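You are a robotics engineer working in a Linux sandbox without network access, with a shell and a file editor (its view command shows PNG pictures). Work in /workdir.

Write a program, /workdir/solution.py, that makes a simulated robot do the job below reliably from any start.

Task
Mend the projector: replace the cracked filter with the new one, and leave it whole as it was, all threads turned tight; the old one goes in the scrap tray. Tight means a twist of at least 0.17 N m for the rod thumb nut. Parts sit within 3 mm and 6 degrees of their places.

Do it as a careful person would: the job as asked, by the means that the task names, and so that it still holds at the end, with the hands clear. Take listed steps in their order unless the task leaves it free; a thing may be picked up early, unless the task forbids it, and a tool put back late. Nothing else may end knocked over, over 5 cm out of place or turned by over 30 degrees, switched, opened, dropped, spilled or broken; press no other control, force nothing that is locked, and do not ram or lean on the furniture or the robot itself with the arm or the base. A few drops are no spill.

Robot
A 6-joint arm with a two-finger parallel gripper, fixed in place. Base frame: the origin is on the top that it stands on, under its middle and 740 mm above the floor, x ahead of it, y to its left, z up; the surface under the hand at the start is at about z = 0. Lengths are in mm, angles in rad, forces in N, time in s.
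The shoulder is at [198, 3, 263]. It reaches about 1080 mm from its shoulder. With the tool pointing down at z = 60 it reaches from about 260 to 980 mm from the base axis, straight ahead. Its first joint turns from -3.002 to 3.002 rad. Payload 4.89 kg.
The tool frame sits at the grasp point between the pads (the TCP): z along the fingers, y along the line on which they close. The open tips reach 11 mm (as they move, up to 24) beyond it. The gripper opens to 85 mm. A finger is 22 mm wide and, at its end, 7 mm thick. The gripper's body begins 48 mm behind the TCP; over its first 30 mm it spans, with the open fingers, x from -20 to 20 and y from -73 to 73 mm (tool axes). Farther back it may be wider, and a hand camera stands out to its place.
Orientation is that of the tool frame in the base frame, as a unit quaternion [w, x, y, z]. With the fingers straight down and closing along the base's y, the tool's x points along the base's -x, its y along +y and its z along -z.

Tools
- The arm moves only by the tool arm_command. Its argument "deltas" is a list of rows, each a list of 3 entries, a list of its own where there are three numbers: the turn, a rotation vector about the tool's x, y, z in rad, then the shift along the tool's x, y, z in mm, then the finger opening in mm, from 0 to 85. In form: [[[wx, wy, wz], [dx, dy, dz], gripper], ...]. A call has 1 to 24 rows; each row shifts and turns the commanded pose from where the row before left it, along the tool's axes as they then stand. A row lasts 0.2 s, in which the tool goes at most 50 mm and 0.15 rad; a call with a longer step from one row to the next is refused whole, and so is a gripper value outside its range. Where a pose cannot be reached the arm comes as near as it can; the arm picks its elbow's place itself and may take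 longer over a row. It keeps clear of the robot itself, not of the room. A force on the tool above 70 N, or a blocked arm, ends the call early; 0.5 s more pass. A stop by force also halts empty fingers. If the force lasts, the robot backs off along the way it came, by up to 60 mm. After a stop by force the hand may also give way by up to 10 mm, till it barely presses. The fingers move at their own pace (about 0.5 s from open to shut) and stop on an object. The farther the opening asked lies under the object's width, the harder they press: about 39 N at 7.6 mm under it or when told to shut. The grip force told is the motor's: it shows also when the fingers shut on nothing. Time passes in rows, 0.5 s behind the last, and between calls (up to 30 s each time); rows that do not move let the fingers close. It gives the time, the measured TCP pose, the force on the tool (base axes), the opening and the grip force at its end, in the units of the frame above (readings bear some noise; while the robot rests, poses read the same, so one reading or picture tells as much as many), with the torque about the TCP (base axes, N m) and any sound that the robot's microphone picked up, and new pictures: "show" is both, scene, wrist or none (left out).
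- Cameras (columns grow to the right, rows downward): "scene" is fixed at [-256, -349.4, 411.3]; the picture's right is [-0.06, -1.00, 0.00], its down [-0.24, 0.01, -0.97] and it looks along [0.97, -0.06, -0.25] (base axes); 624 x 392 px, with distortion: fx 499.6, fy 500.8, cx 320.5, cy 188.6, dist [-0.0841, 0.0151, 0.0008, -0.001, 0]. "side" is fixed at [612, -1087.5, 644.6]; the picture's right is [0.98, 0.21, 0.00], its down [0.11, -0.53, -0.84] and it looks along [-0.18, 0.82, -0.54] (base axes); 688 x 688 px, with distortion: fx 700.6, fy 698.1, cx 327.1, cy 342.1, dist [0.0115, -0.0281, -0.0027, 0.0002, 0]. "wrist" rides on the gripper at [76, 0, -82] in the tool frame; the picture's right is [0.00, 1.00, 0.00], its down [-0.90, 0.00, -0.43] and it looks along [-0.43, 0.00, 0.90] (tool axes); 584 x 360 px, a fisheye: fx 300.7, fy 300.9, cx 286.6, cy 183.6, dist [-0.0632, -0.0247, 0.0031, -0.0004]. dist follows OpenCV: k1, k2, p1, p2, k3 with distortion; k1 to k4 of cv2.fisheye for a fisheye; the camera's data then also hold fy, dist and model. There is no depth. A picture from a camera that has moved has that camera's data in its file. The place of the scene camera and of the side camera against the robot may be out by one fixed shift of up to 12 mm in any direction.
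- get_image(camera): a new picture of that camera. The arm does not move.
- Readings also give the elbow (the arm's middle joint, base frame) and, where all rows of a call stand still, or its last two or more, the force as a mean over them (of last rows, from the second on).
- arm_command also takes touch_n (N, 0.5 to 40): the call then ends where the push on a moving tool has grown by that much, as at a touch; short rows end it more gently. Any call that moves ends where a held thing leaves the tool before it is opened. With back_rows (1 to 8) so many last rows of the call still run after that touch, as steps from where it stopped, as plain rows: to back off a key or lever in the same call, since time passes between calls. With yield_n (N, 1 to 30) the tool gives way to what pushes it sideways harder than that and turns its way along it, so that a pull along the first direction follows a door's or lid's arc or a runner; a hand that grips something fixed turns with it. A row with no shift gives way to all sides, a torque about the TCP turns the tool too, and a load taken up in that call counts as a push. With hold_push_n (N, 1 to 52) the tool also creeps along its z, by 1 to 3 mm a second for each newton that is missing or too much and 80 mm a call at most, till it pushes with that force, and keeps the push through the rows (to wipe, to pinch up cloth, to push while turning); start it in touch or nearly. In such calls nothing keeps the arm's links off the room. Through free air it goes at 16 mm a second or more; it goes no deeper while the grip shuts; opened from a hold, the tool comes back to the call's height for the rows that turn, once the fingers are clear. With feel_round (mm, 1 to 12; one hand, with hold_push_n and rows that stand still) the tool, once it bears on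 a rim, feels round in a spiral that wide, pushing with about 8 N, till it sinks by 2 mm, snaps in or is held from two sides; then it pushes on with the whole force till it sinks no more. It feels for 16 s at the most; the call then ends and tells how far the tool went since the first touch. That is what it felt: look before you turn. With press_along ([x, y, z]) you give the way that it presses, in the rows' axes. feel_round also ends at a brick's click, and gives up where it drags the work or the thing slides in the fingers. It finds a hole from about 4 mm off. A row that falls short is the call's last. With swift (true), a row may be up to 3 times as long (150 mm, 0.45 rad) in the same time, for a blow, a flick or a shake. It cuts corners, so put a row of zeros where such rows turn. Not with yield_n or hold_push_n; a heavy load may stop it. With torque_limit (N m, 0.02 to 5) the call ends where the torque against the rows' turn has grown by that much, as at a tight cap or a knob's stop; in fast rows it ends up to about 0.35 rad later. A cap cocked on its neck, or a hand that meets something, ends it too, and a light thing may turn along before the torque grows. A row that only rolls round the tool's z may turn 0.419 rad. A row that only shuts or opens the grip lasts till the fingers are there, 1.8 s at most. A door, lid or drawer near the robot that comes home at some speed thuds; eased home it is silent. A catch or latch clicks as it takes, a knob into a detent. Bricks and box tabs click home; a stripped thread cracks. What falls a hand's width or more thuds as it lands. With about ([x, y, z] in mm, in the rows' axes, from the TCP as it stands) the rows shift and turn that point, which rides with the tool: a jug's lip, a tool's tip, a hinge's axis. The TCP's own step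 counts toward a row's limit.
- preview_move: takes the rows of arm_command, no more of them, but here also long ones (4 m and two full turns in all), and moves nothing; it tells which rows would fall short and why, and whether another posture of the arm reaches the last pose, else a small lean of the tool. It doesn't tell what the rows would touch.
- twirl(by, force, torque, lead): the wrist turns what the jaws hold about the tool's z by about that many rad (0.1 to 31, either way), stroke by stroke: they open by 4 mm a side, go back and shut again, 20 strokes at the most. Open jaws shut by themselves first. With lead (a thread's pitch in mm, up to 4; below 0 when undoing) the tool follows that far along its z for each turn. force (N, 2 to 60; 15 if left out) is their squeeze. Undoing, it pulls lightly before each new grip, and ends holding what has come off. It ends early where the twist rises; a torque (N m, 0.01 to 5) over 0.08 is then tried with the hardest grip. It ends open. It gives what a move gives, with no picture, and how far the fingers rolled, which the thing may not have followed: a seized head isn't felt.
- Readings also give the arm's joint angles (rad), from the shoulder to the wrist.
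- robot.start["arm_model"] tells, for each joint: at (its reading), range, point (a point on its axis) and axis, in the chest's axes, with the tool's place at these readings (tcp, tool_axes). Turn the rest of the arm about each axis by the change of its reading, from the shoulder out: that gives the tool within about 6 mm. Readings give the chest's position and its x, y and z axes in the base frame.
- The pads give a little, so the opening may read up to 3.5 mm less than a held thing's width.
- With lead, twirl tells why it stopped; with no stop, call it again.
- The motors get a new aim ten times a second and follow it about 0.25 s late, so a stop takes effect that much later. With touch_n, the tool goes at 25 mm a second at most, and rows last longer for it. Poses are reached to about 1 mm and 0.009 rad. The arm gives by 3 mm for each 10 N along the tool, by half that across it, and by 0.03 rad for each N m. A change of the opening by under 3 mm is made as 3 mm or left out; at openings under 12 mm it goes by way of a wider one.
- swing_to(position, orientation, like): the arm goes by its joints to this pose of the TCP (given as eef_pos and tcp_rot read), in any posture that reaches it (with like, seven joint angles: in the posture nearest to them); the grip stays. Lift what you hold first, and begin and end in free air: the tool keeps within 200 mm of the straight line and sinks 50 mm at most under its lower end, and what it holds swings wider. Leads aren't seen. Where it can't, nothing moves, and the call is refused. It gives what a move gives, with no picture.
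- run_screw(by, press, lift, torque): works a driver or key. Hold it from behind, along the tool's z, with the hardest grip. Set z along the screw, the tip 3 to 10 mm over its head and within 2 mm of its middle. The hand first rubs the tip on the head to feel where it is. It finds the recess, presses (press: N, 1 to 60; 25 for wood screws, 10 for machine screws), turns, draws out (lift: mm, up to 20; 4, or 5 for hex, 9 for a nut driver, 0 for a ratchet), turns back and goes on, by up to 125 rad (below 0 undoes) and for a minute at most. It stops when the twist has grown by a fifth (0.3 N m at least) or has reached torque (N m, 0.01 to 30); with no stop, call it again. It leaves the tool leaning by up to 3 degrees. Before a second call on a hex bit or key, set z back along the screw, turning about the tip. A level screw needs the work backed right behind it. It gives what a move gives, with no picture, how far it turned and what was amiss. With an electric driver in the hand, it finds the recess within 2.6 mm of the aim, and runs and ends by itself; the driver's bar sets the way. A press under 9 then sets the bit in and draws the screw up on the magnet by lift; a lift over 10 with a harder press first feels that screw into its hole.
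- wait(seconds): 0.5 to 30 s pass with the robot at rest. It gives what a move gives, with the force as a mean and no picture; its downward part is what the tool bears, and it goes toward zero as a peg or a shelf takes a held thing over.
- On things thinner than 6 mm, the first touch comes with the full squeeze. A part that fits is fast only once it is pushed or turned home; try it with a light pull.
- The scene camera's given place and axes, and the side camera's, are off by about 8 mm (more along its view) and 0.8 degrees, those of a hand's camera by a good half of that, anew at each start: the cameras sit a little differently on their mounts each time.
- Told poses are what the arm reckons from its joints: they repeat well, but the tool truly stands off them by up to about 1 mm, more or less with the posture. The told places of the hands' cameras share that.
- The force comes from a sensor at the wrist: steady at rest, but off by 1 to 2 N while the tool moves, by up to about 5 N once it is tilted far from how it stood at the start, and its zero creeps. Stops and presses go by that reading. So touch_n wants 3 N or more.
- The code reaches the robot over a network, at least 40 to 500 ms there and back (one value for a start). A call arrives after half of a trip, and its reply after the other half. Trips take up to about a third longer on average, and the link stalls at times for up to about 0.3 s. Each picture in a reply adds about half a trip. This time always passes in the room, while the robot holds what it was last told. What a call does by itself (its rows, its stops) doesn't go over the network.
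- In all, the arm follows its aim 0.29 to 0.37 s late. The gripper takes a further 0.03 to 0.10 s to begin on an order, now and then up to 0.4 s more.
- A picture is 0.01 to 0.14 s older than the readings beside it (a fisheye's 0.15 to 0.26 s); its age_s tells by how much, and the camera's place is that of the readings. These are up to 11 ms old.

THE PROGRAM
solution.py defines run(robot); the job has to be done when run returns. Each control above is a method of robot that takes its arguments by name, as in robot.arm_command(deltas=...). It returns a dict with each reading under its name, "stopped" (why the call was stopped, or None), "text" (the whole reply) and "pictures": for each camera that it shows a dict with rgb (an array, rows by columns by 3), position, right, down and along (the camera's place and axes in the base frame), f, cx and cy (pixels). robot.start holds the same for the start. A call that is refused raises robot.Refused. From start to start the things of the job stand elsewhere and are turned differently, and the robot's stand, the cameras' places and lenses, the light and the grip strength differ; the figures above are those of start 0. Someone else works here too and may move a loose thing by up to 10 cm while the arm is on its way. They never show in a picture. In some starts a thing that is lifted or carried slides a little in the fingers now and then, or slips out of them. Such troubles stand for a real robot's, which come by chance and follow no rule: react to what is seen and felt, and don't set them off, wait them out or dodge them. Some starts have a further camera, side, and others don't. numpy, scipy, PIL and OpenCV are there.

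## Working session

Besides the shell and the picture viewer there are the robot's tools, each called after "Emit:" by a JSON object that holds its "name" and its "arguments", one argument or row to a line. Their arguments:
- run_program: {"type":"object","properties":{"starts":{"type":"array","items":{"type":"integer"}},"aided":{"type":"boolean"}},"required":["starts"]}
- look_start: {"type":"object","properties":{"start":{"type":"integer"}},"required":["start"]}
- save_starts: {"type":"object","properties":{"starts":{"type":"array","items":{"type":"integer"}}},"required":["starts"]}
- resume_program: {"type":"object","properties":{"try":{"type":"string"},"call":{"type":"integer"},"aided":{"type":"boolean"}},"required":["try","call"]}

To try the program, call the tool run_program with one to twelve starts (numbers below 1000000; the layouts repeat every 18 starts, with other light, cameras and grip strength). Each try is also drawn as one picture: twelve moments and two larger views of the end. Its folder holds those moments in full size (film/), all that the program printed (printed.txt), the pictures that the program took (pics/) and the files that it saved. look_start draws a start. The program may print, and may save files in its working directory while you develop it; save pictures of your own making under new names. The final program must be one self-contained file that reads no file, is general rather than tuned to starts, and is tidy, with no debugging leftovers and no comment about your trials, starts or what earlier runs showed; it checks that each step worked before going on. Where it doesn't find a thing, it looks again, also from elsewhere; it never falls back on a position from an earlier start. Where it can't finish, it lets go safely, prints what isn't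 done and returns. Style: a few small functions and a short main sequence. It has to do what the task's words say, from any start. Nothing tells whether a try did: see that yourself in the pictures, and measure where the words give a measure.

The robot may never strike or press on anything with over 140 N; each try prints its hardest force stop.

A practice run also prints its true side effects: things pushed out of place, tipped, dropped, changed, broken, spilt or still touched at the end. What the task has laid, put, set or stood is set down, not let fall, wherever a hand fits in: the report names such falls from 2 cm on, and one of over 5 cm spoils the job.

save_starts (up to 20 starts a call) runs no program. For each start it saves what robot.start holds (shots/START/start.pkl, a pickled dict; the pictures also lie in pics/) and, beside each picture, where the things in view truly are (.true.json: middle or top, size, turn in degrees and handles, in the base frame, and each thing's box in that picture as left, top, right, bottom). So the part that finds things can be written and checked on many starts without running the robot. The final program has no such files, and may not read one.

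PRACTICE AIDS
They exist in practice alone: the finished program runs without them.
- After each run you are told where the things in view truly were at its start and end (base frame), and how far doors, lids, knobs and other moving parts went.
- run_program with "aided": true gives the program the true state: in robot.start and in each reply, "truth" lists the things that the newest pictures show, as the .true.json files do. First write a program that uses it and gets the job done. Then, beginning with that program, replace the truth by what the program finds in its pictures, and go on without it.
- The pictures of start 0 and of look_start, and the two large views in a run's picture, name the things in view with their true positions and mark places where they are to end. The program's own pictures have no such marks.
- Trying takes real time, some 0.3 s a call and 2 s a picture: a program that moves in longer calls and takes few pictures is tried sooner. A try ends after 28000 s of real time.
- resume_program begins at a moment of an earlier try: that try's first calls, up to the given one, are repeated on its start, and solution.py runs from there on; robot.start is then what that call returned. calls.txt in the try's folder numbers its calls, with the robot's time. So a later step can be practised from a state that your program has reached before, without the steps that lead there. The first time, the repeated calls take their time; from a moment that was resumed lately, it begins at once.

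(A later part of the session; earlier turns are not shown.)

Emit:
{"name": "run_program", "arguments": {
  "starts": [200,201,202,203,204,206,207,208,209,210,212,213],
  "aided": true
}}

```text
start 200: the program ran to its end; ended at 1994 s after 702 calls; force stops 0; side effects: none; picture: runs/029_start200/film.png
truly, at the start (base frame, mm): grating plate middle [634.0, 9.0, 49.0], turned 0.0 degrees; lens plate middle [634.0, 9.0, 67.0], turned 0.0 degrees; new filter middle [791.0, -78.0, 9.0], turned 128.0 degrees; rod thumb nut middle [600.0, 9.0, 102.0], turned 0.0 degrees; rod thumb nut middle [668.0, 9.0, 102.0], turned 0.0 degrees; cracked filter middle [634.0, 9.0, 85.0], turned 0.0 degrees; scrap tray top [785.0, 55.0, 4.0], turned 10.0 degrees; red plug middle [348.0, 128.0, 8.0], turned 0.0 degrees; green plug middle [301.0, 130.0, 8.0], turned 0.0 degrees; projector leaflet middle [652.0, 269.0, 133.0], turned -7.0 degrees; yellow plug middle [254.0, 130.0, 8.0], turned 0.0 degrees; scrap tray middle [785.0, 55.0, 11.0], turned 10.0 degrees
truly, at the end (base frame, mm): grating plate middle [634.0, 9.0, 49.0], turned 0.0 degrees; lens plate middle [634.0, 9.0, 67.0], turned 0.0 degrees; new filter middle [634.0, 9.0, 85.0], turned 180.0 degrees; rod thumb nut middle [668.0, 9.0, 101.0], turned -42.0 degrees; rod thumb nut middle [600.0, 9.0, 101.0], turned -41.0 degrees; cracked filter middle [785.0, 48.0, 13.0], turned -171.0 degrees; scrap tray top [785.0, 47.0, 4.0], turned 9.0 degrees; scrap tray middle [785.0, 47.0, 11.0], turned 9.0 degrees; projector leaflet middle [652.0, 269.0, 133.0], turned -7.0 degrees; red plug middle [348.0, 128.0, 8.0], turned 0.0 degrees; green plug middle [301.0, 130.0, 8.0], turned 0.0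 degrees; yellow plug middle [254.0, 130.0, 8.0], turned 0.0 degrees
scrap filter: the part slipped out of the fingers
fit filter: the part slipped out of the fingers
fit filter: the part slipped out of the fingers
fit filter: the part slipped out of the fingers
The projector is mended.

start 201: the program ran to its end; ended at 1641 s after 594 calls; force stops 0; side effects: none; picture: runs/029_start201/film.png
truly, at the start (base frame, mm): grating plate middle [285.0, 258.0, 49.0], turned 0.0 degrees; lens plate middle [285.0, 258.0, 67.0], turned 0.0 degrees; new filter middle [438.0, 90.0, 9.0], turned -11.0 degrees; rod thumb nut middle [251.0, 258.0, 101.0], turned 0.0 degrees; rod thumb nut middle [319.0, 258.0, 101.0], turned 0.0 degrees; cracked filter middle [285.0, 258.0, 85.0], turned 0.0 degrees; scrap tray top [417.0, 318.0, 4.0], turned 149.0 degrees; projector leaflet middle [262.0, 534.0, 133.0], turned -7.0 degrees; red plug middle [0.0, 378.0, 8.0], turned 0.0 degrees; scrap tray middle [417.0, 318.0, 11.0], turned 149.0 degrees
truly, at the end (base frame, mm): grating plate middle [285.0, 258.0, 49.0], turned 0.0 degrees; lens plate middle [285.0, 258.0, 67.0], turned 0.0 degrees; new filter middle [285.0, 258.0, 85.0], turned 0.0 degrees; rod thumb nut middle [251.0, 258.0, 101.0], turned -42.0 degrees; rod thumb nut middle [319.0, 258.0, 101.0], turned -69.0 degrees; cracked filter middle [426.0, 307.0, 13.0], turned 152.0 degrees; scrap tray top [427.0, 307.0, 4.0], turned 152.0 degrees; scrap tray middle [427.0, 307.0, 11.0], turned 152.0 degrees; projector leaflet middle [262.0, 534.0, 133.0], turned -7.0 degrees; red plug middle [0.0, 378.0, 8.0], turned 0.0 degrees; green plug middle [-47.0, 380.0, 8.0], turned 0.0 degrees
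take off nut: the part slipped out of the fingers
scrap filter: the part slipped out of the fingers
scrap filter: the part slipped out of the fingers
scrap filter: the part slipped out of the fingers
fit nut: the part could not be lifted
The projector is mended.

start 202: the program ran to its end; ended at 1704 s after 558 calls; force stops 0; side effects: none; picture: runs/029_start202/film.png
truly, at the start (base frame, mm): grating plate middle [455.0, -161.0, 49.0], turned -45.0 degrees; lens plate middle [455.0, -161.0, 67.0], turned -45.0 degrees; new filter middle [490.0, -319.0, 9.0], turned -81.0 degrees; rod thumb nut middle [431.0, -136.0, 101.0], turned -45.0 degrees; rod thumb nut middle [479.0, -185.0, 101.0], turned -45.0 degrees; cracked filter middle [455.0, -161.0, 85.0], turned -45.0 degrees; scrap tray top [607.0, -235.0, 4.0], turned -45.0 degrees; projector leaflet middle [701.0, -33.0, 133.0], turned -35.0 degrees; scrap tray middle [607.0, -235.0, 11.0], turned -45.0 degrees; red plug middle [338.0, 126.0, 8.0], turned -45.0 degrees
truly, at the end (base frame, mm): grating plate middle [455.0, -161.0, 49.0], turned -45.0 degrees; lens plate middle [455.0, -161.0, 67.0], turned -45.0 degrees; new filter middle [455.0, -161.0, 85.0], turned -45.0 degrees; rod thumb nut middle [479.0, -185.0, 101.0], turned -94.0 degrees; rod thumb nut middle [431.0, -136.0, 101.0], turned -14.0 degrees; cracked filter middle [607.0, -234.0, 13.0], turned -45.0 degrees; scrap tray top [607.0, -235.0, 4.0], turned -45.0 degrees; scrap tray middle [607.0, -235.0, 11.0], turned -45.0 degrees; projector leaflet middle [701.0, -33.0, 133.0], turned -35.0 degrees; red plug middle [338.0, 126.0, 8.0], turned -45.0 degrees; green plug middle [306.0, 160.0, 8.0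], turned -45.0 degrees; yellow plug middle [273.0, 193.0, 8.0], turned -45.0 degrees
take off nut: the part slipped out of the fingers
fit filter: the part slipped out of the fingers
fit filter: the part slipped out of the fingers
fit filter: the part slipped out of the fingers
The projector is mended.

start 203: the program ran to its end; ended at 2474 s after 960 calls; force stops 0; side effects: none; picture: runs/029_start203/film.png
truly, at the start (base frame, mm): grating plate middle [258.0, -285.0, 49.0], turned -90.0 degrees; lens plate middle [258.0, -285.0, 67.0], turned -90.0 degrees; new filter middle [79.0, -404.0, 9.0], turned -179.0 degrees; rod thumb nut middle [258.0, -251.0, 101.0], turned -90.0 degrees; rod thumb nut middle [258.0, -319.0, 101.0], turned -90.0 degrees; cracked filter middle [258.0, -285.0, 85.0], turned -90.0 degrees; scrap tray top [209.0, -445.0, 4.0], turned -8.0 degrees; scrap tray middle [209.0, -445.0, 11.0], turned -8.0 degrees
truly, at the end (base frame, mm): grating plate middle [258.0, -285.0, 49.0], turned -90.0 degrees; lens plate middle [258.0, -285.0, 67.0], turned -90.0 degrees; new filter middle [258.0, -285.0, 85.0], turned -90.0 degrees; rod thumb nut middle [258.0, -251.0, 101.0], turned 67.0 degrees; rod thumb nut middle [258.0, -319.0, 101.0], turned -107.0 degrees; cracked filter middle [204.0, -447.0, 13.0], turned -5.0 degrees; scrap tray top [203.0, -446.0, 4.0], turned -5.0 degrees; projector leaflet middle [474.0, -253.0, 133.0], turned -79.0 degrees; scrap tray middle [203.0, -446.0, 11.0], turned -5.0 degrees; red plug middle [378.0, 0.0, 8.0], turned -90.0 degrees; green plug middle [380.0, 47.0, 8.0], turned -90.0 degrees; yellow plug middle [380.0, 94.0, 8.0], turned -90.0 degrees
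take off nut: the part slipped out of the fingers
take off nut: the part slipped out of the fingers
scrap filter: the part slipped out of the fingers
scrap filter: the part could not be lifted
scrap filter: the arm was stopped on its way
scrap filter: the arm was stopped on its way
scrap filter: the part slipped out of the fingers
The projector is mended.

start 204: the program ran to its end; ended at 1853 s after 641 calls; force stops 0; side effects: none; picture: runs/029_start204/film.png
truly, at the start (base frame, mm): grating plate middle [523.0, -301.0, 49.0], turned -45.0 degrees; lens plate middle [523.0, -301.0, 67.0], turned -45.0 degrees; new filter middle [592.0, -249.0, 9.0], turned 146.0 degrees; rod thumb nut middle [499.0, -277.0, 102.0], turned -45.0 degrees; rod thumb nut middle [547.0, -325.0, 102.0], turned -45.0 degrees; cracked filter middle [523.0, -301.0, 85.0], turned -45.0 degrees; scrap tray top [675.0, -375.0, 4.0], turned -45.0 degrees
truly, at the end (base frame, mm): grating plate middle [523.0, -301.0, 49.0], turned -45.0 degrees; lens plate middle [523.0, -301.0, 67.0], turned -45.0 degrees; new filter middle [523.0, -301.0, 85.0], turned 135.0 degrees; rod thumb nut middle [547.0, -325.0, 101.0], turned 80.0 degrees; rod thumb nut middle [499.0, -277.0, 101.0], turned -76.0 degrees; cracked filter middle [675.0, -376.0, 13.0], turned -45.0 degrees; scrap tray top [675.0, -375.0, 4.0], turned -45.0 degrees; projector leaflet middle [727.0, -151.0, 133.0], turned -43.0 degrees; scrap tray middle [675.0, -375.0, 11.0], turned -45.0 degrees; red plug middle [407.0, -15.0, 8.0], turned -45.0 degrees; green plug middle [375.0, 20.0, 8.0], turned -45.0 degrees; yellow plug middle [342.0, 53.0, 8.0], turned -45.0 degrees
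fit nut: the part slipped out of the fingers
fit nut: the part slipped out of the fingers
fit nut: the thing is not where it was seen
fit nut: the part slipped out of the fingers
The projector is mended.

start 206: the program ran to its end; ended at 1483 s after 437 calls; force stops 0; side effects: none; picture: runs/029_start206/film.png
truly, at the start (base frame, mm): grating plate middle [490.0, -125.0, 49.0], turned -45.0 degrees; lens plate middle [490.0, -125.0, 67.0], turned -45.0 degrees; new filter middle [499.0, -253.0, 9.0], turned -83.0 degrees; rod thumb nut middle [466.0, -101.0, 101.0], turned -45.0 degrees; rod thumb nut middle [514.0, -149.0, 101.0], turned -45.0 degrees; cracked filter middle [490.0, -125.0, 85.0], turned -45.0 degrees; scrap tray top [642.0, -199.0, 4.0], turned -45.0 degrees; projector leaflet middle [770.0, -1.0, 133.0], turned -41.0 degrees; scrap tray middle [642.0, -199.0, 11.0], turned -45.0 degrees
truly, at the end (base frame, mm): grating plate middle [490.0, -125.0, 49.0], turned -45.0 degrees; lens plate middle [490.0, -125.0, 67.0], turned -45.0 degrees; new filter middle [490.0, -125.0, 85.0], turned 135.0 degrees; rod thumb nut middle [466.0, -101.0, 101.0], turned 90.0 degrees; rod thumb nut middle [514.0, -149.0, 101.0], turned -89.0 degrees; cracked filter middle [642.0, -200.0, 13.0], turned -45.0 degrees; scrap tray top [642.0, -200.0, 4.0], turned -45.0 degrees; scrap tray middle [642.0, -200.0, 11.0], turned -45.0 degrees; projector leaflet middle [770.0, -1.0, 133.0], turned -41.0 degrees; green plug middle [341.0, 196.0, 8.0], turned -45.0 degrees; yellow plug middle [308.0, 229.0, 8.0], turned -45.0 degrees
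fit filter: the part slipped out of the fingers
The projector is mended.

start 207: the program ran to its end; ended at 1174 s after 640 calls; force stops 0; side effects: none; picture: runs/029_start207/film.png
truly, at the start (base frame, mm): grating plate middle [258.0, -285.0, 49.0], turned -90.0 degrees; lens plate middle [258.0, -285.0, 67.0], turned -90.0 degrees; new filter middle [122.0, -346.0, 9.0], turned -53.0 degrees; rod thumb nut middle [258.0, -251.0, 101.0], turned -90.0 degrees; rod thumb nut middle [258.0, -319.0, 101.0], turned -90.0 degrees; cracked filter middle [258.0, -285.0, 85.0], turned -90.0 degrees; scrap tray top [313.0, -445.0, 4.0], turned -90.0 degrees
truly, at the end (base frame, mm): grating plate middle [258.0, -285.0, 49.0], turned -90.0 degrees; lens plate middle [258.0, -285.0, 67.0], turned -90.0 degrees; new filter middle [258.0, -285.0, 85.0], turned -90.0 degrees; rod thumb nut middle [416.0, -245.0, 8.0], turned -36.0 degrees; rod thumb nut middle [185.0, -435.0, 13.0], turned -68.0 degrees; cracked filter middle [317.0, -446.0, 13.0], turned 88.0 degrees; scrap tray top [317.0, -446.0, 4.0], turned -92.0 degrees; scrap tray middle [317.0, -446.0, 11.0], turned -92.0 degrees; projector leaflet middle [557.0, -391.0, 133.0], turned -97.0 degrees
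take off nut: the part slipped out of the fingers
take off nut: the part slipped out of the fingers
scrap filter: the part slipped out of the fingers
scrap filter: the part slipped out of the fingers
fit filter: the thing is not where it was seen
fit nut: the arm was stopped on its way
fit nut: the arm was stopped on its way
fit nut: the arm was stopped on its way
fit nut: the arm was stopped on its way
fit nut: the arm was stopped on its way
fit nut: the arm was stopped on its way
fit nut: the arm was stopped on its way
fit nut: the arm was stopped on its way
fit nut: the arm was stopped on its way
fit nut: the arm was stopped on its way
fit nut: the arm was stopped on its way
fit nut: the arm was stopped on its way
fit nut: the arm was stopped on its way
fit nut: the arm was stopped on its way
fit nut: the arm was stopped on its way
fit nut: the arm was stopped on its way
fit nut: the arm was stopped on its way
fit nut: the arm was stopped on its way
fit nut: the arm was stopped on its way
fit nut: the arm was stopped on its way
fit nut: the arm was stopped on its way
fit nut: the arm was stopped on its way
fit nut: the arm was stopped on its way
fit nut: the arm was stopped on its way
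Not done: screwing on the first nut; screwing on the second nut

start 208: the program ran to its end; ended at 3931 s after 2161 calls; force stops 15, the hardest at 99 N; side effects: none; picture: runs/029_start208/film.png
truly, at the start (base frame, mm): grating plate middle [158.0, -385.0, 49.0], turned -90.0 degrees; lens plate middle [158.0, -385.0, 67.0], turned -90.0 degrees; new filter middle [189.0, -658.0, 9.0], turned 12.0 degrees; rod thumb nut middle [158.0, -351.0, 101.0], turned -90.0 degrees; rod thumb nut middle [158.0, -419.0, 101.0], turned -90.0 degrees; cracked filter middle [158.0, -385.0, 85.0], turned -90.0 degrees; scrap tray top [57.0, -490.0, 4.0], turned 42.0 degrees; projector leaflet middle [339.0, -382.0, 133.0], turned -95.0 degrees
truly, at the end (base frame, mm): grating plate middle [158.0, -385.0, 49.0], turned -90.0 degrees; lens plate middle [158.0, -385.0, 67.0], turned -90.0 degrees; new filter middle [189.0, -658.0, 9.0], turned 12.0 degrees; rod thumb nut middle [156.0, -378.0, 94.0], turned -86.0 degrees; rod thumb nut middle [135.0, -551.0, 8.0], turned 19.0 degrees; cracked filter middle [158.0, -385.0, 85.0], turned -90.0 degrees; scrap tray top [57.0, -490.0, 4.0], turned 42.0 degrees; projector leaflet middle [427.0, -406.0, 133.0], turned -98.0 degrees; red plug middle [278.0, -100.0, 8.0], turned -90.0 degrees; green plug middle [280.0, -53.0, 8.0], turned -90.0 degrees; yellow plug middle [280.0, -6.0, 8.0], turned -90.0 degrees
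take off nut: the part slipped out of the fingers
take off nut: the part slipped out of the fingers
scrap filter: the arm was stopped on its way
scrap filter: the arm was stopped on its way
scrap filter: the arm was stopped on its way
scrap filter: the arm was stopped on its way
scrap filter: the arm was stopped on its way
scrap filter: the arm was stopped on its way
scrap filter: the arm was stopped on its way
scrap filter: the arm was stopped on its way
scrap filter: the arm was stopped on its way
scrap filter: the arm was stopped on its way
scrap filter: the arm was stopped on its way
scrap filter: the arm was stopped on its way
scrap filter: the arm was stopped on its way
scrap filter: the arm was stopped on its way
scrap filter: the arm was stopped on its way
scrap filter: the arm was stopped on its way
scrap filter: the arm was stopped on its way
scrap filter: the arm was stopped on its way
scrap filter: the arm was stopped on its way
scrap filter: the arm was stopped on its way
scrap filter: the arm was stopped on its way
scrap filter: the arm was stopped on its way
scrap filter: the arm was stopped on its way
scrap filter: the arm was stopped on its way
Not done: putting the cracked filter in the tray; fitting the new filter; screwing on the first nut; screwing on the second nut

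start 209: the program ran to its end; ended at 1506 s after 477 calls; force stops 0; side effects: none; picture: runs/029_start209/film.png
truly, at the start (base frame, mm): grating plate middle [208.0, -285.0, 49.0], turned -90.0 degrees; lens plate middle [208.0, -285.0, 67.0], turned -90.0 degrees; new filter middle [337.0, -300.0, 9.0], turned -89.0 degrees; rod thumb nut middle [208.0, -251.0, 101.0], turned -90.0 degrees; rod thumb nut middle [208.0, -319.0, 101.0], turned -90.0 degrees; cracked filter middle [208.0, -285.0, 85.0], turned -90.0 degrees; scrap tray top [263.0, -445.0, 4.0], turned -90.0 degrees; projector leaflet middle [498.0, -389.0, 133.0], turned -97.0 degrees; scrap tray middle [263.0, -445.0, 11.0], turned -90.0 degrees
truly, at the end (base frame, mm): grating plate middle [208.0, -285.0, 49.0], turned -90.0 degrees; lens plate middle [208.0, -285.0, 67.0], turned -90.0 degrees; new filter middle [208.0, -285.0, 85.0], turned -90.0 degrees; rod thumb nut middle [208.0, -251.0, 101.0], turned -139.0 degrees; rod thumb nut middle [208.0, -319.0, 101.0], turned 39.0 degrees; cracked filter middle [263.0, -445.0, 13.0], turned -90.0 degrees; scrap tray top [263.0, -445.0, 4.0], turned -90.0 degrees; scrap tray middle [263.0, -445.0, 11.0], turned -90.0 degrees; projector leaflet middle [498.0, -389.0, 133.0], turned -97.0 degrees; red plug middle [328.0, 0.0, 8.0], turned -90.0 degrees; green plug middle [329.0, 47.0, 8.0], turned -90.0 degrees; yellow plug middle [329.0, 94.0, 8.0], turned -90.0 degrees
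fit filter: the part slipped out of the fingers
fit filter: the part slipped out of the fingers
fit nut: the part slipped out of the fingers
The projector is mended.

start 210: the program ran to its end; ended at 1680 s after 552 calls; force stops 0; side effects: none; picture: runs/029_start210/film.png
truly, at the start (base frame, mm): grating plate middle [258.0, -585.0, 49.0], turned -90.0 degrees; lens plate middle [258.0, -585.0, 67.0], turned -90.0 degrees; new filter middle [335.0, -517.0, 9.0], turned 146.0 degrees; rod thumb nut middle [258.0, -551.0, 101.0], turned -90.0 degrees; rod thumb nut middle [258.0, -619.0, 101.0], turned -90.0 degrees; cracked filter middle [258.0, -585.0, 85.0], turned -90.0 degrees; scrap tray top [228.0, -802.0, 4.0], turned -105.0 degrees; red plug middle [378.0, -300.0, 8.0], turned -90.0 degrees
truly, at the end (base frame, mm): grating plate middle [258.0, -585.0, 49.0], turned -90.0 degrees; lens plate middle [258.0, -585.0, 67.0], turned -90.0 degrees; new filter middle [258.0, -585.0, 85.0], turned 90.0 degrees; rod thumb nut middle [258.0, -619.0, 101.0], turned -102.0 degrees; rod thumb nut middle [258.0, -551.0, 101.0], turned 135.0 degrees; cracked filter middle [229.0, -802.0, 13.0], turned -105.0 degrees; scrap tray top [228.0, -802.0, 4.0], turned -105.0 degrees; projector leaflet middle [559.0, -622.0, 133.0], turned -103.0 degrees; scrap tray middle [228.0, -802.0, 11.0], turned -105.0 degrees; red plug middle [378.0, -300.0, 8.0], turned -90.0 degrees; green plug middle [380.0, -253.0, 8.0], turned -90.0 degrees; yellow plug middle [380.0, -206.0, 8.0], turned -90.0 degrees
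scrap filter: the part slipped out of the fingers
scrap filter: the part slipped out of the fingers
scrap filter: the part slipped out of the fingers
scrap filter: the part slipped out of the fingers
The projector is mended.

start 212: the program ran to its end; ended at 1840 s after 534 calls; force stops 0; side effects: none; picture: runs/029_start212/film.png
truly, at the start (base frame, mm): grating plate middle [384.0, -90.0, 49.0], turned -45.0 degrees; lens plate middle [384.0, -90.0, 67.0], turned -45.0 degrees; new filter middle [345.0, -270.0, 9.0], turned 7.0 degrees; rod thumb nut middle [360.0, -66.0, 101.0], turned -45.0 degrees; rod thumb nut middle [408.0, -114.0, 101.0], turned -45.0 degrees; cracked filter middle [384.0, -90.0, 85.0], turned -45.0 degrees; scrap tray top [536.0, -164.0, 4.0], turned -45.0 degrees; projector leaflet middle [601.0, 50.0, 133.0], turned -46.0 degrees; scrap tray middle [536.0, -164.0, 11.0], turned -45.0 degrees
truly, at the end (base frame, mm): grating plate middle [384.0, -90.0, 49.0], turned -45.0 degrees; lens plate middle [384.0, -90.0, 67.0], turned -45.0 degrees; new filter middle [384.0, -90.0, 85.0], turned -45.0 degrees; rod thumb nut middle [360.0, -66.0, 101.0], turned -95.0 degrees; rod thumb nut middle [408.0, -114.0, 101.0], turned 66.0 degrees; cracked filter middle [536.0, -187.0, 13.0], turned -42.0 degrees; scrap tray top [536.0, -187.0, 4.0], turned -42.0 degrees; projector leaflet middle [604.0, 53.0, 133.0], turned -46.0 degrees; scrap tray middle [536.0, -187.0, 11.0], turned -42.0 degrees; red plug middle [267.0, 196.0, 8.0], turned -45.0 degrees; green plug middle [235.0, 231.0, 8.0], turned -45.0 degrees; yellow plug middle [202.0, 264.0, 8.0], turned -45.0 degrees
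scrap filter: the part slipped out of the fingers
scrap filter: the part slipped out of the fingers
scrap filter: the part slipped out of the fingers
scrap filter: the part slipped out of the fingers
The projector is mended.

start 213: the program ran to its end; ended at 1993 s after 770 calls; force stops 0; side effects: none; picture: runs/029_start213/film.png
truly, at the start (base frame, mm): grating plate middle [349.0, -125.0, 49.0], turned -45.0 degrees; lens plate middle [349.0, -125.0, 67.0], turned -45.0 degrees; new filter middle [333.0, -331.0, 9.0], turned -140.0 degrees; rod thumb nut middle [325.0, -101.0, 101.0], turned -45.0 degrees; rod thumb nut middle [373.0, -149.0, 101.0], turned -45.0 degrees; cracked filter middle [349.0, -125.0, 85.0], turned -45.0 degrees; scrap tray top [501.0, -199.0, 4.0], turned -45.0 degrees; projector leaflet middle [525.0, 64.0, 133.0], turned -55.0 degrees; scrap tray middle [501.0, -199.0, 11.0], turned -45.0 degrees
truly, at the end (base frame, mm): grating plate middle [349.0, -125.0, 49.0], turned -45.0 degrees; lens plate middle [348.0, -125.0, 67.0], turned -45.0 degrees; new filter middle [349.0, -125.0, 85.0], turned -45.0 degrees; rod thumb nut middle [325.0, -101.0, 101.0], turned -81.0 degrees; rod thumb nut middle [373.0, -149.0, 101.0], turned -75.0 degrees; cracked filter middle [501.0, -201.0, 13.0], turned 136.0 degrees; scrap tray top [501.0, -201.0, 4.0], turned -45.0 degrees; scrap tray middle [501.0, -201.0, 11.0], turned -45.0 degrees; projector leaflet middle [561.0, 86.0, 133.0], turned -44.0 degrees; red plug middle [232.0, 161.0, 8.0], turned -45.0 degrees; green plug middle [200.0, 196.0, 8.0], turned -45.0 degrees; yellow plug middle [167.0, 229.0, 8.0], turned -45.0 degrees
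scrap filter: the part slipped out of the fingers
scrap filter: the arm was stopped on its way
scrap filter: the arm was stopped on its way
scrap filter: something is in the way
The projector is mended.
```

```bash
cd /workdir; ls; ls runs | tail -40; wc -l dev/p*.py
```

```text
__pycache__
dev
pics
runs
shots
solution.py
start0
tools_layout.py
024_start104
024_start105
024_start112
024_start113
024_start114
024_start115
024_start116
024_start117
024_start118
024_start119
024_start120
024_start125
025_start113
026_start113
026_start117
026_start121
026_start122
026_start123
026_start124
026_start126
026_start127
026_start128
026_start129
026_start131
026_start135
027_start122
027_start126
028_start126
029_start200
029_start201
029_start202
029_start203
029_start204
029_start206
029_start207
029_start208
029_start209
029_start210
029_start212
029_start213
  378 dev/p1_vision.py
  236 dev/p2_hand.py
  412 dev/p3_job.py
   58 dev/p4_dev.py
 1084 total
```

```bash
cd /workdir; cat dev/p1_vision.py
```

```text
"""Mend the projector: undo its two thumb nuts, swap the cracked filter for the new one, tighten the nuts."""
from collections import deque, namedtuple
from itertools import chain, combinations, islice, product

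import cv2
import numpy as np
from scipy import ndimage
from scipy.optimize import least_squares
from scipy.spatial.transform import Rotation

# Sizes of the parts (mm); heights are those of undersides, above the bench.
ROD_X, ROD_TOP, THREAD_START = 34.0, 112.0, 100.0
FILTER_SEAT, FILTER_TOP, NUT_SEAT, TRAY_FLOOR = 76.0, 88.0, 94.0, 4.0
PITCH = 1.0
TIGHT = 0.30  # N m; the task asks for 0.17 at least

# Heights of the tool point for passing over the projector, and over everything on the bench.
NEAR, HIGH = 150.0, 340.0
ROUNDS = 24  # attempts at one step


class Setback(Exception):
    """Something went wrong, and the step is to be tried again."""


# ---------------------------------------------------------------- poses (4 x 4 matrices)

def frame(position=(0, 0, 0), turn=(0, 0, 0)):
    pose = np.eye(4)
    pose[:3, :3], pose[:3, 3] = Rotation.from_rotvec(turn).as_matrix(), position
    return pose


def upright(xy, z, heading=0.0):
    return frame((xy[0], xy[1], z), (0, 0, heading))


def downward(xy, z, heading):
    """The tool pointing down, with its camera side toward the heading."""
    return upright(xy, z, heading) @ frame(turn=(np.pi, 0, 0))


def place(pose, points):
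    return np.asarray(points, float) @ pose[:3, :3].T + pose[:3, 3]


def xy_of(pose):
    return pose[:2, 3]


def heading_of(pose):
    return np.arctan2(pose[1, 0], pose[0, 0])


def tilt_of(pose):
    return np.arccos(np.clip(pose[2, 2], -1, 1))


def turn_of(pose):
    return Rotation.from_matrix(pose[:3, :3]).as_rotvec()


def at_height(pose, z):
    return frame((0, 0, z - pose[2, 3])) @ pose


def raised(pose, rise):
    return frame((0, 0, rise)) @ pose


def apart(a, b):
    return np.linalg.norm(xy_of(a) - xy_of(b))


def along(angle):
    return np.stack([np.cos(angle), np.sin(angle)], -1)


def wrap(angle):
    return (angle + np.pi) % (2 * np.pi) - np.pi


def grid(centre, half, cell, z):
    steps = np.arange(-half, half + cell, cell)
    x, y = np.meshgrid(centre[0] + steps, centre[1] + steps)
    return np.stack([x, y, np.full_like(x, z)], -1)


# ---------------------------------------------------------------- what the parts look like

# An outline has a row for each edge point: its place, its outward normal, the normal of the face that it
# bounds, the colour that is stronger inside and, for a rim that shows only against the background, the slants
# of view from which it does so, with its face turned toward the camera and away from it.
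BRASS, BLUE, RED, DARK = (.5, .5, -1), (-.5, -.5, 1), (1, -.5, -.5), (-.2, -.2, -.2)


def circle(radius, z, colour, face=1, rim=(0, 0), count=48):
    normals = along(np.arange(count) * 2 * np.pi / count)
    return np.array([[radius * u, radius * v, z, u, v, 0, 0, 0, face, *colour, *rim] for u, v in normals])


def rectangle(half_x, half_y, z, colour, face=1, rim=(0, 0)):
    rows = [[s * half_x, t * half_y, z, s, 0] for s in (-1, 1) for t in np.linspace(-.8, .8, 9)]
    rows += [[t * half_x, s * half_y, z, 0, s] for s in (-1, 1) for t in np.linspace(-.85, .85, 15)]
    return np.array([[*row, 0, 0, 0, face, *colour, *rim] for row in rows])


def moved(outline, pose):
    normals = outline[:, 3:9].reshape(-1, 3) @ pose[:3, :3].T
    return np.c_[place(pose, outline[:, :3]), normals.reshape(-1, 6), outline[:, 9:]]


def at_rods(outline, z=0.0):
    return np.vstack([moved(outline, frame((x, 0, z))) for x in (-ROD_X, ROD_X)])


KNURL = np.vstack([circle(12, 15, BRASS, 1, (.02, .25)), circle(12, 4.2, BRASS, -1, (.02, .25)),
                   circle(6.6, 0, BRASS, -1, (-.8, .8), 72),
                   circle(3.6, 14.8, BLUE, 1, count=24), circle(3.6, .3, BLUE, -1, count=24)])
GLASS = circle(13.6, 11, BLUE)
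PLATE = np.vstack([GLASS, rectangle(42, 22, 11.5, BLUE), at_rods(circle(3.6, 18, DARK, count=24)),
                   circle(13.6, 0, DARK, -1), rectangle(42, 22, 0, BLUE, -1),
                   at_rods(circle(3.6, 0, DARK, -1, count=24))])
RIMS = np.vstack([rectangle(62.5, 47.5, 22, RED, 1, (.02, .02)), rectangle(62.5, 47.5, 0, RED, -1, (.02, .02))])

# How far a pose may be off a guess, along and about its own axes.
FLAT = (10, 10, 0, 0, 0, .2)           # a thing that stands at a known height
RAISED = (10, 10, 10, 0, 0, .2)        # an upright thing whose height is in doubt
LOOSE = (10, 10, 10, .3, .3, .2)       # a thing that may have fallen
THREADED = (.5, .5, 5, 0, 0, 0)        # a thing somewhere along the rods
PINCHED = (4, 1, 4, 0, 0, .02)         # a thing that can slide between the pads

# A kind of thing: its outline; the colour, height and diameter of the patch that it is noticed by; the turn after
# which it looks the same again; how it may lie; its width; and the share of its outline that pictures have to show.
Kind = namedtuple("Kind", "outline colour height diameter period spread width least")
NUT = Kind(KNURL, BRASS, 9, 25, 0, LOOSE, 24.5, .6)
FILTER = Kind(PLATE, BLUE, 11, 27, np.pi, LOOSE, 44, .6)
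FILTER_FACE_DOWN = FILTER._replace(colour=DARK, height=0)
FITTED_FILTER = FILTER._replace(outline=GLASS, least=.7)
TRAY = Kind(RIMS, RED, 12, 128, np.pi, FLAT, 95, .45)
PROJECTOR = Kind(np.vstack([moved(GLASS, frame((0, 0, FILTER_SEAT))), at_rods(KNURL, NUT_SEAT)]),
                 BLUE, FILTER_SEAT + 11, 27, np.pi, RAISED, 44, .75)

Thing = namedtuple("Thing", "share kind pose")


def strength(rgb, bench, colour):
    """How strongly each pixel has the colour, whatever the light; DARK stands for a dark spot on a pale plate."""
    if colour == DARK:
        return 3 * ndimage.black_tophat(ndimage.gaussian_filter(np.maximum(rgb / bench @ BLUE, 0), 1), 27)
    r, g, b = np.moveaxis(np.log(rgb + 8), -1, 0)
    if colour == BRASS:
        return g - b - np.log(bench[1] / bench[2]) - np.maximum(r - g - .4, 0) - np.maximum(g - r, 0)
    return r - g - abs(g - b) / 2 if colour == RED else 1.5 * (b - np.maximum(r, g))


# ---------------------------------------------------------------- pictures

class View:
    """One picture; mount is the camera's shift and turn from its told place."""

    def __init__(self, picture, mount=np.zeros(6)):
        self.lens, self.mount = picture, mount
        self.rgb = cv2.GaussianBlur(picture["rgb"].astype(np.float32), (0, 0), .6)
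        self.origin = np.array(picture["position"], float)
        self.axes = np.array([picture["right"], picture["down"], picture["along"]], float)
        self.bench = self.bench_colour()
        self.floor = self.floor_heights()

    def project(self, points, mount=None):
        mount, lens = self.mount if mount is None else mount, self.lens
        seen = ((points - self.origin) @ self.axes.T - mount[:3]) @ Rotation.from_rotvec(mount[3:]).as_matrix()
        off = np.hypot(seen[..., 0], seen[..., 1]) + 1e-9
        angle = np.arctan2(off, seen[..., 2])
        fisheye = lens.get("model") == "fisheye"
        radius = angle if fisheye else np.tan(angle)
        radius = radius * (1 + sum(k * radius ** (2 * i + 2)
                                   for i, k in enumerate(lens.get("dist", [])[:4 if fisheye else 2])))
        pixels = seen[..., :2] * (radius / off)[..., None] * [lens["f"], lens.get("fy", lens["f"])]
        return np.where((angle < (1.1 if fisheye else .8))[..., None], pixels + [lens["cx"], lens["cy"]], -99)

    def sightline(self, point, heights):
        """Where the ray that shows this point passes these heights."""
        ray = point - self.origin - self.mount[:3] @ self.axes
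        return point + np.outer(heights - point[2], ray / ray[2])

    def colours(self, pixels):
        return cv2.remap(self.rgb, pixels.astype(np.float32), None, cv2.INTER_LINEAR)

    def bench_colour(self):
        """The commonest beige of the picture."""
        rgb = cv2.blur(self.rgb, (9, 9))[::4, ::4].reshape(-1, 3) + 1
        warmth = np.log(rgb[:, :2].mean(1) / rgb[:, 2])
        beige = (warmth > .03) & (warmth < .5) & (abs(np.log(rgb[:, 0] / rgb[:, 1])) < .3) & (rgb.sum(1) > 120)
        if beige.sum() < 50:
            return np.median(rgb, 0)
        return np.median(rgb[beige & (warmth >= np.percentile(warmth[beige], 60))], 0)

    def floor_heights(self):
        """For each pixel, the height down to which its ray is known to be free: to bare bench, or to the tray."""
        smooth = cv2.GaussianBlur(self.rgb, (0, 0), 1.4)
        r, g, b = np.moveaxis(np.log((smooth + 8) / (self.bench + 8)), -1, 0)
        light, warmth = (r + g + b) / 3, (r + g) / 2 - b
        plain = cv2.morphologyEx(light, cv2.MORPH_GRADIENT, np.ones((3, 3), np.uint8)) < .06
        bare = plain & (abs(warmth) < .075) & (abs(r - g) < .07) & (light > -.8)
        floor = np.full(bare.shape, np.inf, np.float32)
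        for mask, height, least in ((strength(smooth, self.bench, RED) > .35, 24, 900), (bare, 0, 6000)):
            labels, _ = ndimage.label(ndimage.binary_opening(mask, np.ones((5, 5))))
            sizes = np.bincount(labels.ravel())
            papery = np.bincount(labels.ravel(), warmth.ravel()) < -.04 * sizes
            floor[(labels > 0) & ((sizes > least) & ~papery)[labels]] = height
        return floor

    def floor_behind(self, points):
        pixels = np.moveaxis(self.project(points)[..., ::-1], -1, 0)
        return ndimage.map_coordinates(self.floor, pixels, order=0, cval=np.inf)


def patches(view, kind, centre, half):
    """Middles of the patches with the kind's colour and about its size, were it standing on the bench."""
    cell = kind.diameter / 20
    points = grid(centre, half, cell, kind.height)
    level, found = strength(view.colours(view.project(points)), view.bench, kind.colour), []
    for threshold in (.6, .35, .2):
        mask = ndimage.binary_fill_holes(ndimage.binary_closing(level > threshold, iterations=2))
        labels, _ = ndimage.label(ndimage.binary_opening(mask, iterations=2))
        sizes = 2 * cell * np.sqrt(np.bincount(labels.ravel()) / np.pi) / kind.diameter
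        least, most = (.55, 1.9) if kind.spread is LOOSE else (.7, 1.3)
        found += [points[labels == label].mean(0) for label in np.flatnonzero((least < sizes) & (sizes < most))]
    return distinct(found, kind.diameter / 3)


def distinct(points, gap):
    kept = []
    for point in points:
        if all(np.linalg.norm(point - other) > gap for other in kept):
            kept.append(point)
    return kept


def crossings(views, kind, centre, half):
    """The points where the rays to a patch of the kind meet from two views, the closest meetings first."""
    heights = np.arange(ROD_TOP + 25)
    rays = [[view.sightline(point, heights) for point in patches(view, kind, centre, half)] for view in views]
    meetings = []
    for first, second in chain.from_iterable(product(*pair) for pair in combinations(rays, 2)):
        gaps = np.linalg.norm(first - second, axis=1)
        meetings += [(gaps.min(), *(first + second)[gaps.argmin()] / 2)] * int(gaps.min() < 7)
    return distinct((np.array(point) for _, *point in sorted(meetings)), 5)


def edge_profiles(view, outline, pose, reach):
    """For each edge point that shows: its row, pixel and normal, and the fall of its colour across the edge."""
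    points, normals, faces, colours, rims = np.split(moved(outline, pose), [3, 6, 9, 12], axis=1)
    pixels, sight = view.project(points), view.origin - points
    distance = np.linalg.norm(sight, axis=1)
    tangent = view.project(points + .1 * np.cross(faces, normals)) - pixels
    across = tangent[:, ::-1] * [1, -1] / (np.linalg.norm(tangent, axis=1, keepdims=True) + 1e-9)
    outward = view.project(points + .1 * (normals + np.sign(rims[:, 1:]) * faces)) - pixels
    across *= np.sign((outward * across).sum(1, keepdims=True))
    side, face = ((vectors * sight).sum(1) / distance for vectors in (normals, faces))
    shows = np.where(rims[:, 1], np.where(face > 0, side < rims[:, 0], side > rims[:, 1]), face > .25)
    shows &= ((pixels > 4) & (pixels < np.array(view.rgb.shape[1::-1]) - 5)).all(1)
    span = np.ceil(max(3, reach * view.lens["f"] / distance.mean()))
    steps = np.arange(-span, span + .1, .5)
    levels = (view.colours(pixels[:, None] + steps[:, None] * across[:, None]) / view.bench * colours[:, None]).sum(2)
    fall = -2 * ndimage.gaussian_filter1d(levels, 1.6, 1, 1, mode="nearest")
    return outline[shows], pixels[shows], across[shows], steps, fall[shows]


def find_edges(view, outline, pose, reach):
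    """The edges found within reach (mm) of the outline, and the share of it that lies on an edge."""
    outline, pixels, across, steps, fall = edge_profiles(view, outline, pose, reach)
    peak = np.clip(fall.argmax(1), 1, len(steps) - 2)
    before, top, after = (fall[np.arange(len(peak)), peak + i] for i in (-1, 0, 1))
    shift = steps[peak] + .25 * (before - after) / np.minimum(before - 2 * top + after, -1e-9)
    good = (top >= np.maximum(before, after)) & (top > .018)
    share = (good & (abs(shift) < 1)).sum() / max(len(good), 30)
    return (outline[good, :3], (pixels + shift[:, None] * across)[good], across[good]), share


def misfit(view, edges, pose, mount=None):
    points, pixels, across = edges
    return ((view.project(place(pose, points), mount) - pixels) * across).sum(1)


def solve(errors, spread, start=None):
    """Robust least squares, for values that are expected within their spread of zero."""
    spread = np.array(spread, float)
    start = np.zeros(len(spread)) if start is None else start / np.maximum(spread, 1e-9)
    return spread * least_squares(lambda v: np.append(errors(v * spread), .5 * v), start, loss="soft_l1",
                                  f_scale=.4, max_nfev=15, ftol=1e-4).x


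def fit(views, kind, guess, spread, reach=5.0):
    """The thing within reach (mm) of the guess whose outline lies best on the edges in these views."""
    change, pose, spread = np.zeros(6), guess, np.multiply(spread, [1, 1, 1, 1, 1, kind.period > 0])
    for part in (1, .7, .45, .25, .15):
        edges = [find_edges(view, kind.outline, pose, reach * part)[0] for view in views]
        if sum(len(found[0]) for found in edges) < 12:
            return Thing(0.0, kind, guess)
        change = solve(lambda v: np.concatenate([misfit(view, found, guess @ frame(v[:3], v[3:]))
                                                 for view, found in zip(views, edges)]), spread, change)
        pose = guess @ frame(change[:3], change[3:])
    return Thing(np.mean(sorted(find_edges(view, kind.outline, pose, 0)[1] for view in views)[-2:]), kind, pose)


def best(things):
    """The best match among them; None if none is good enough."""
    return max((thing for thing in things if thing.share > thing.kind.least),
               key=lambda thing: thing.share, default=None)


def match(views, kind, middle):
    """The thing of this kind that has its patch here, however it is turned; None if there is none."""
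    def likeliest(poses, outline, count):
        def contrast(pose):
            falls = (edge_profiles(view, outline, pose, kind.diameter / 12)[-1] for view in views)
            return sum(np.sqrt(np.maximum(fall.max(1), 0)).sum() / max(len(fall), 30) for fall in falls)
        return sorted(poses, key=contrast)[-count:]

    def spins(pose):
        return [pose @ frame(turn=(0, 0, angle)) for angle in np.arange(0, kind.period + .01, .1)]

    guesses = [frame(middle, (*tilt * along(2.4 * i), 0)) @ frame((0, 0, -kind.height))
               for i, tilt in enumerate(np.arccos(np.linspace(1, -1, 150)))]
    if kind.spread is LOOSE:
        round_part = kind.outline[np.hypot(*kind.outline[:, :2].T) < 14]
        guesses = likeliest(guesses, round_part, 6) + guesses[:1]
        guesses = [likeliest(spins(pose), kind.outline, 1)[0] for pose in guesses]
        guesses += [pose @ frame((0, 0, 2 * kind.height), (np.pi, 0, 0)) for pose in guesses if kind is NUT]
    else:
        guesses = likeliest(spins(guesses[0]), kind.outline, 4)
    return best(fit(views, kind, guess, kind.spread, max(5, kind.diameter / 10)) for guess in guesses)


def spot(views, kind, centre, half):
    """The things of this kind that these views show within half of the centre, the best matches first."""
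    if kind.spread is LOOSE:
        middles = crossings(views, kind, centre, half)
    else:
        middles = distinct(chain.from_iterable(patches(view, kind, centre, half) for view in views), 5)
    return sorted(filter(None, (match(views, kind, middle) for middle in middles)), key=lambda thing: -thing.share)


def is_cracked(views, pose):
    """Whether pale lines run across the blue glass of the filter at this pose."""
    view = max(views, key=lambda view: find_edges(view, GLASS, pose, 0)[1])
    points = grid((0, 0), 11.5, .5, 11)
    red, _, blue = np.moveaxis(view.colours(view.project(place(pose, points))), -1, 0)
    lines = ndimage.white_tophat(ndimage.gaussian_filter(red, 1.5), 11) / blue.mean()
    return np.percentile(lines[np.hypot(points[..., 0], points[..., 1]) < 10], 90) > .06


def has_cord(views, pose):
    """Whether a yellow cord leads away from this place: a yellow plug looks much like a nut on its side."""
    middle = place(pose, (0, 0, 8))
    points = grid(middle, 50, 1, middle[2])
    distance = np.linalg.norm(points - middle, axis=-1)
    yellows = (strength(view.colours(view.project(points)), view.bench, BRASS) > .25 for view in views)
    return any(ndimage.binary_propagation(yellow & (distance < 8), mask=yellow)[distance > 45].any()
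               for yellow in yellows)


def calibrate(sightings):
    """The wrist camera's mount error and the projector's pose, from views of it as (view, rough pose)."""
    guess = upright(np.mean([xy_of(pose) for _, pose in sightings], 0), 0, heading_of(sightings[0][1]))
    poses = [pose @ frame(turn=(0, 0, np.pi * (pose[:2, 0] @ guess[:2, 0] < 0))) for _, pose in sightings]
    values = np.zeros(12)
    for _ in range(3):
        edges = [(view, find_edges(view, PROJECTOR.outline, pose, 1)[0]) for (view, _), pose in zip(sightings, poses)]
        values = solve(lambda v: np.concatenate([misfit(view, found, guess @ frame(v[6:9], v[9:]), v[:6])
                                                 for view, found in edges]), (5, 5, 10, .01, .01, .01) + FLAT, values)
        poses = [guess @ frame(values[6:9], values[9:])] * len(poses)
        for view, _ in sightings:
            view.mount = values[:6]
    share = np.mean([find_edges(view, PROJECTOR.outline, poses[0], 0)[1] for view, _ in sightings])
    return values[:6], poses[0], share
```

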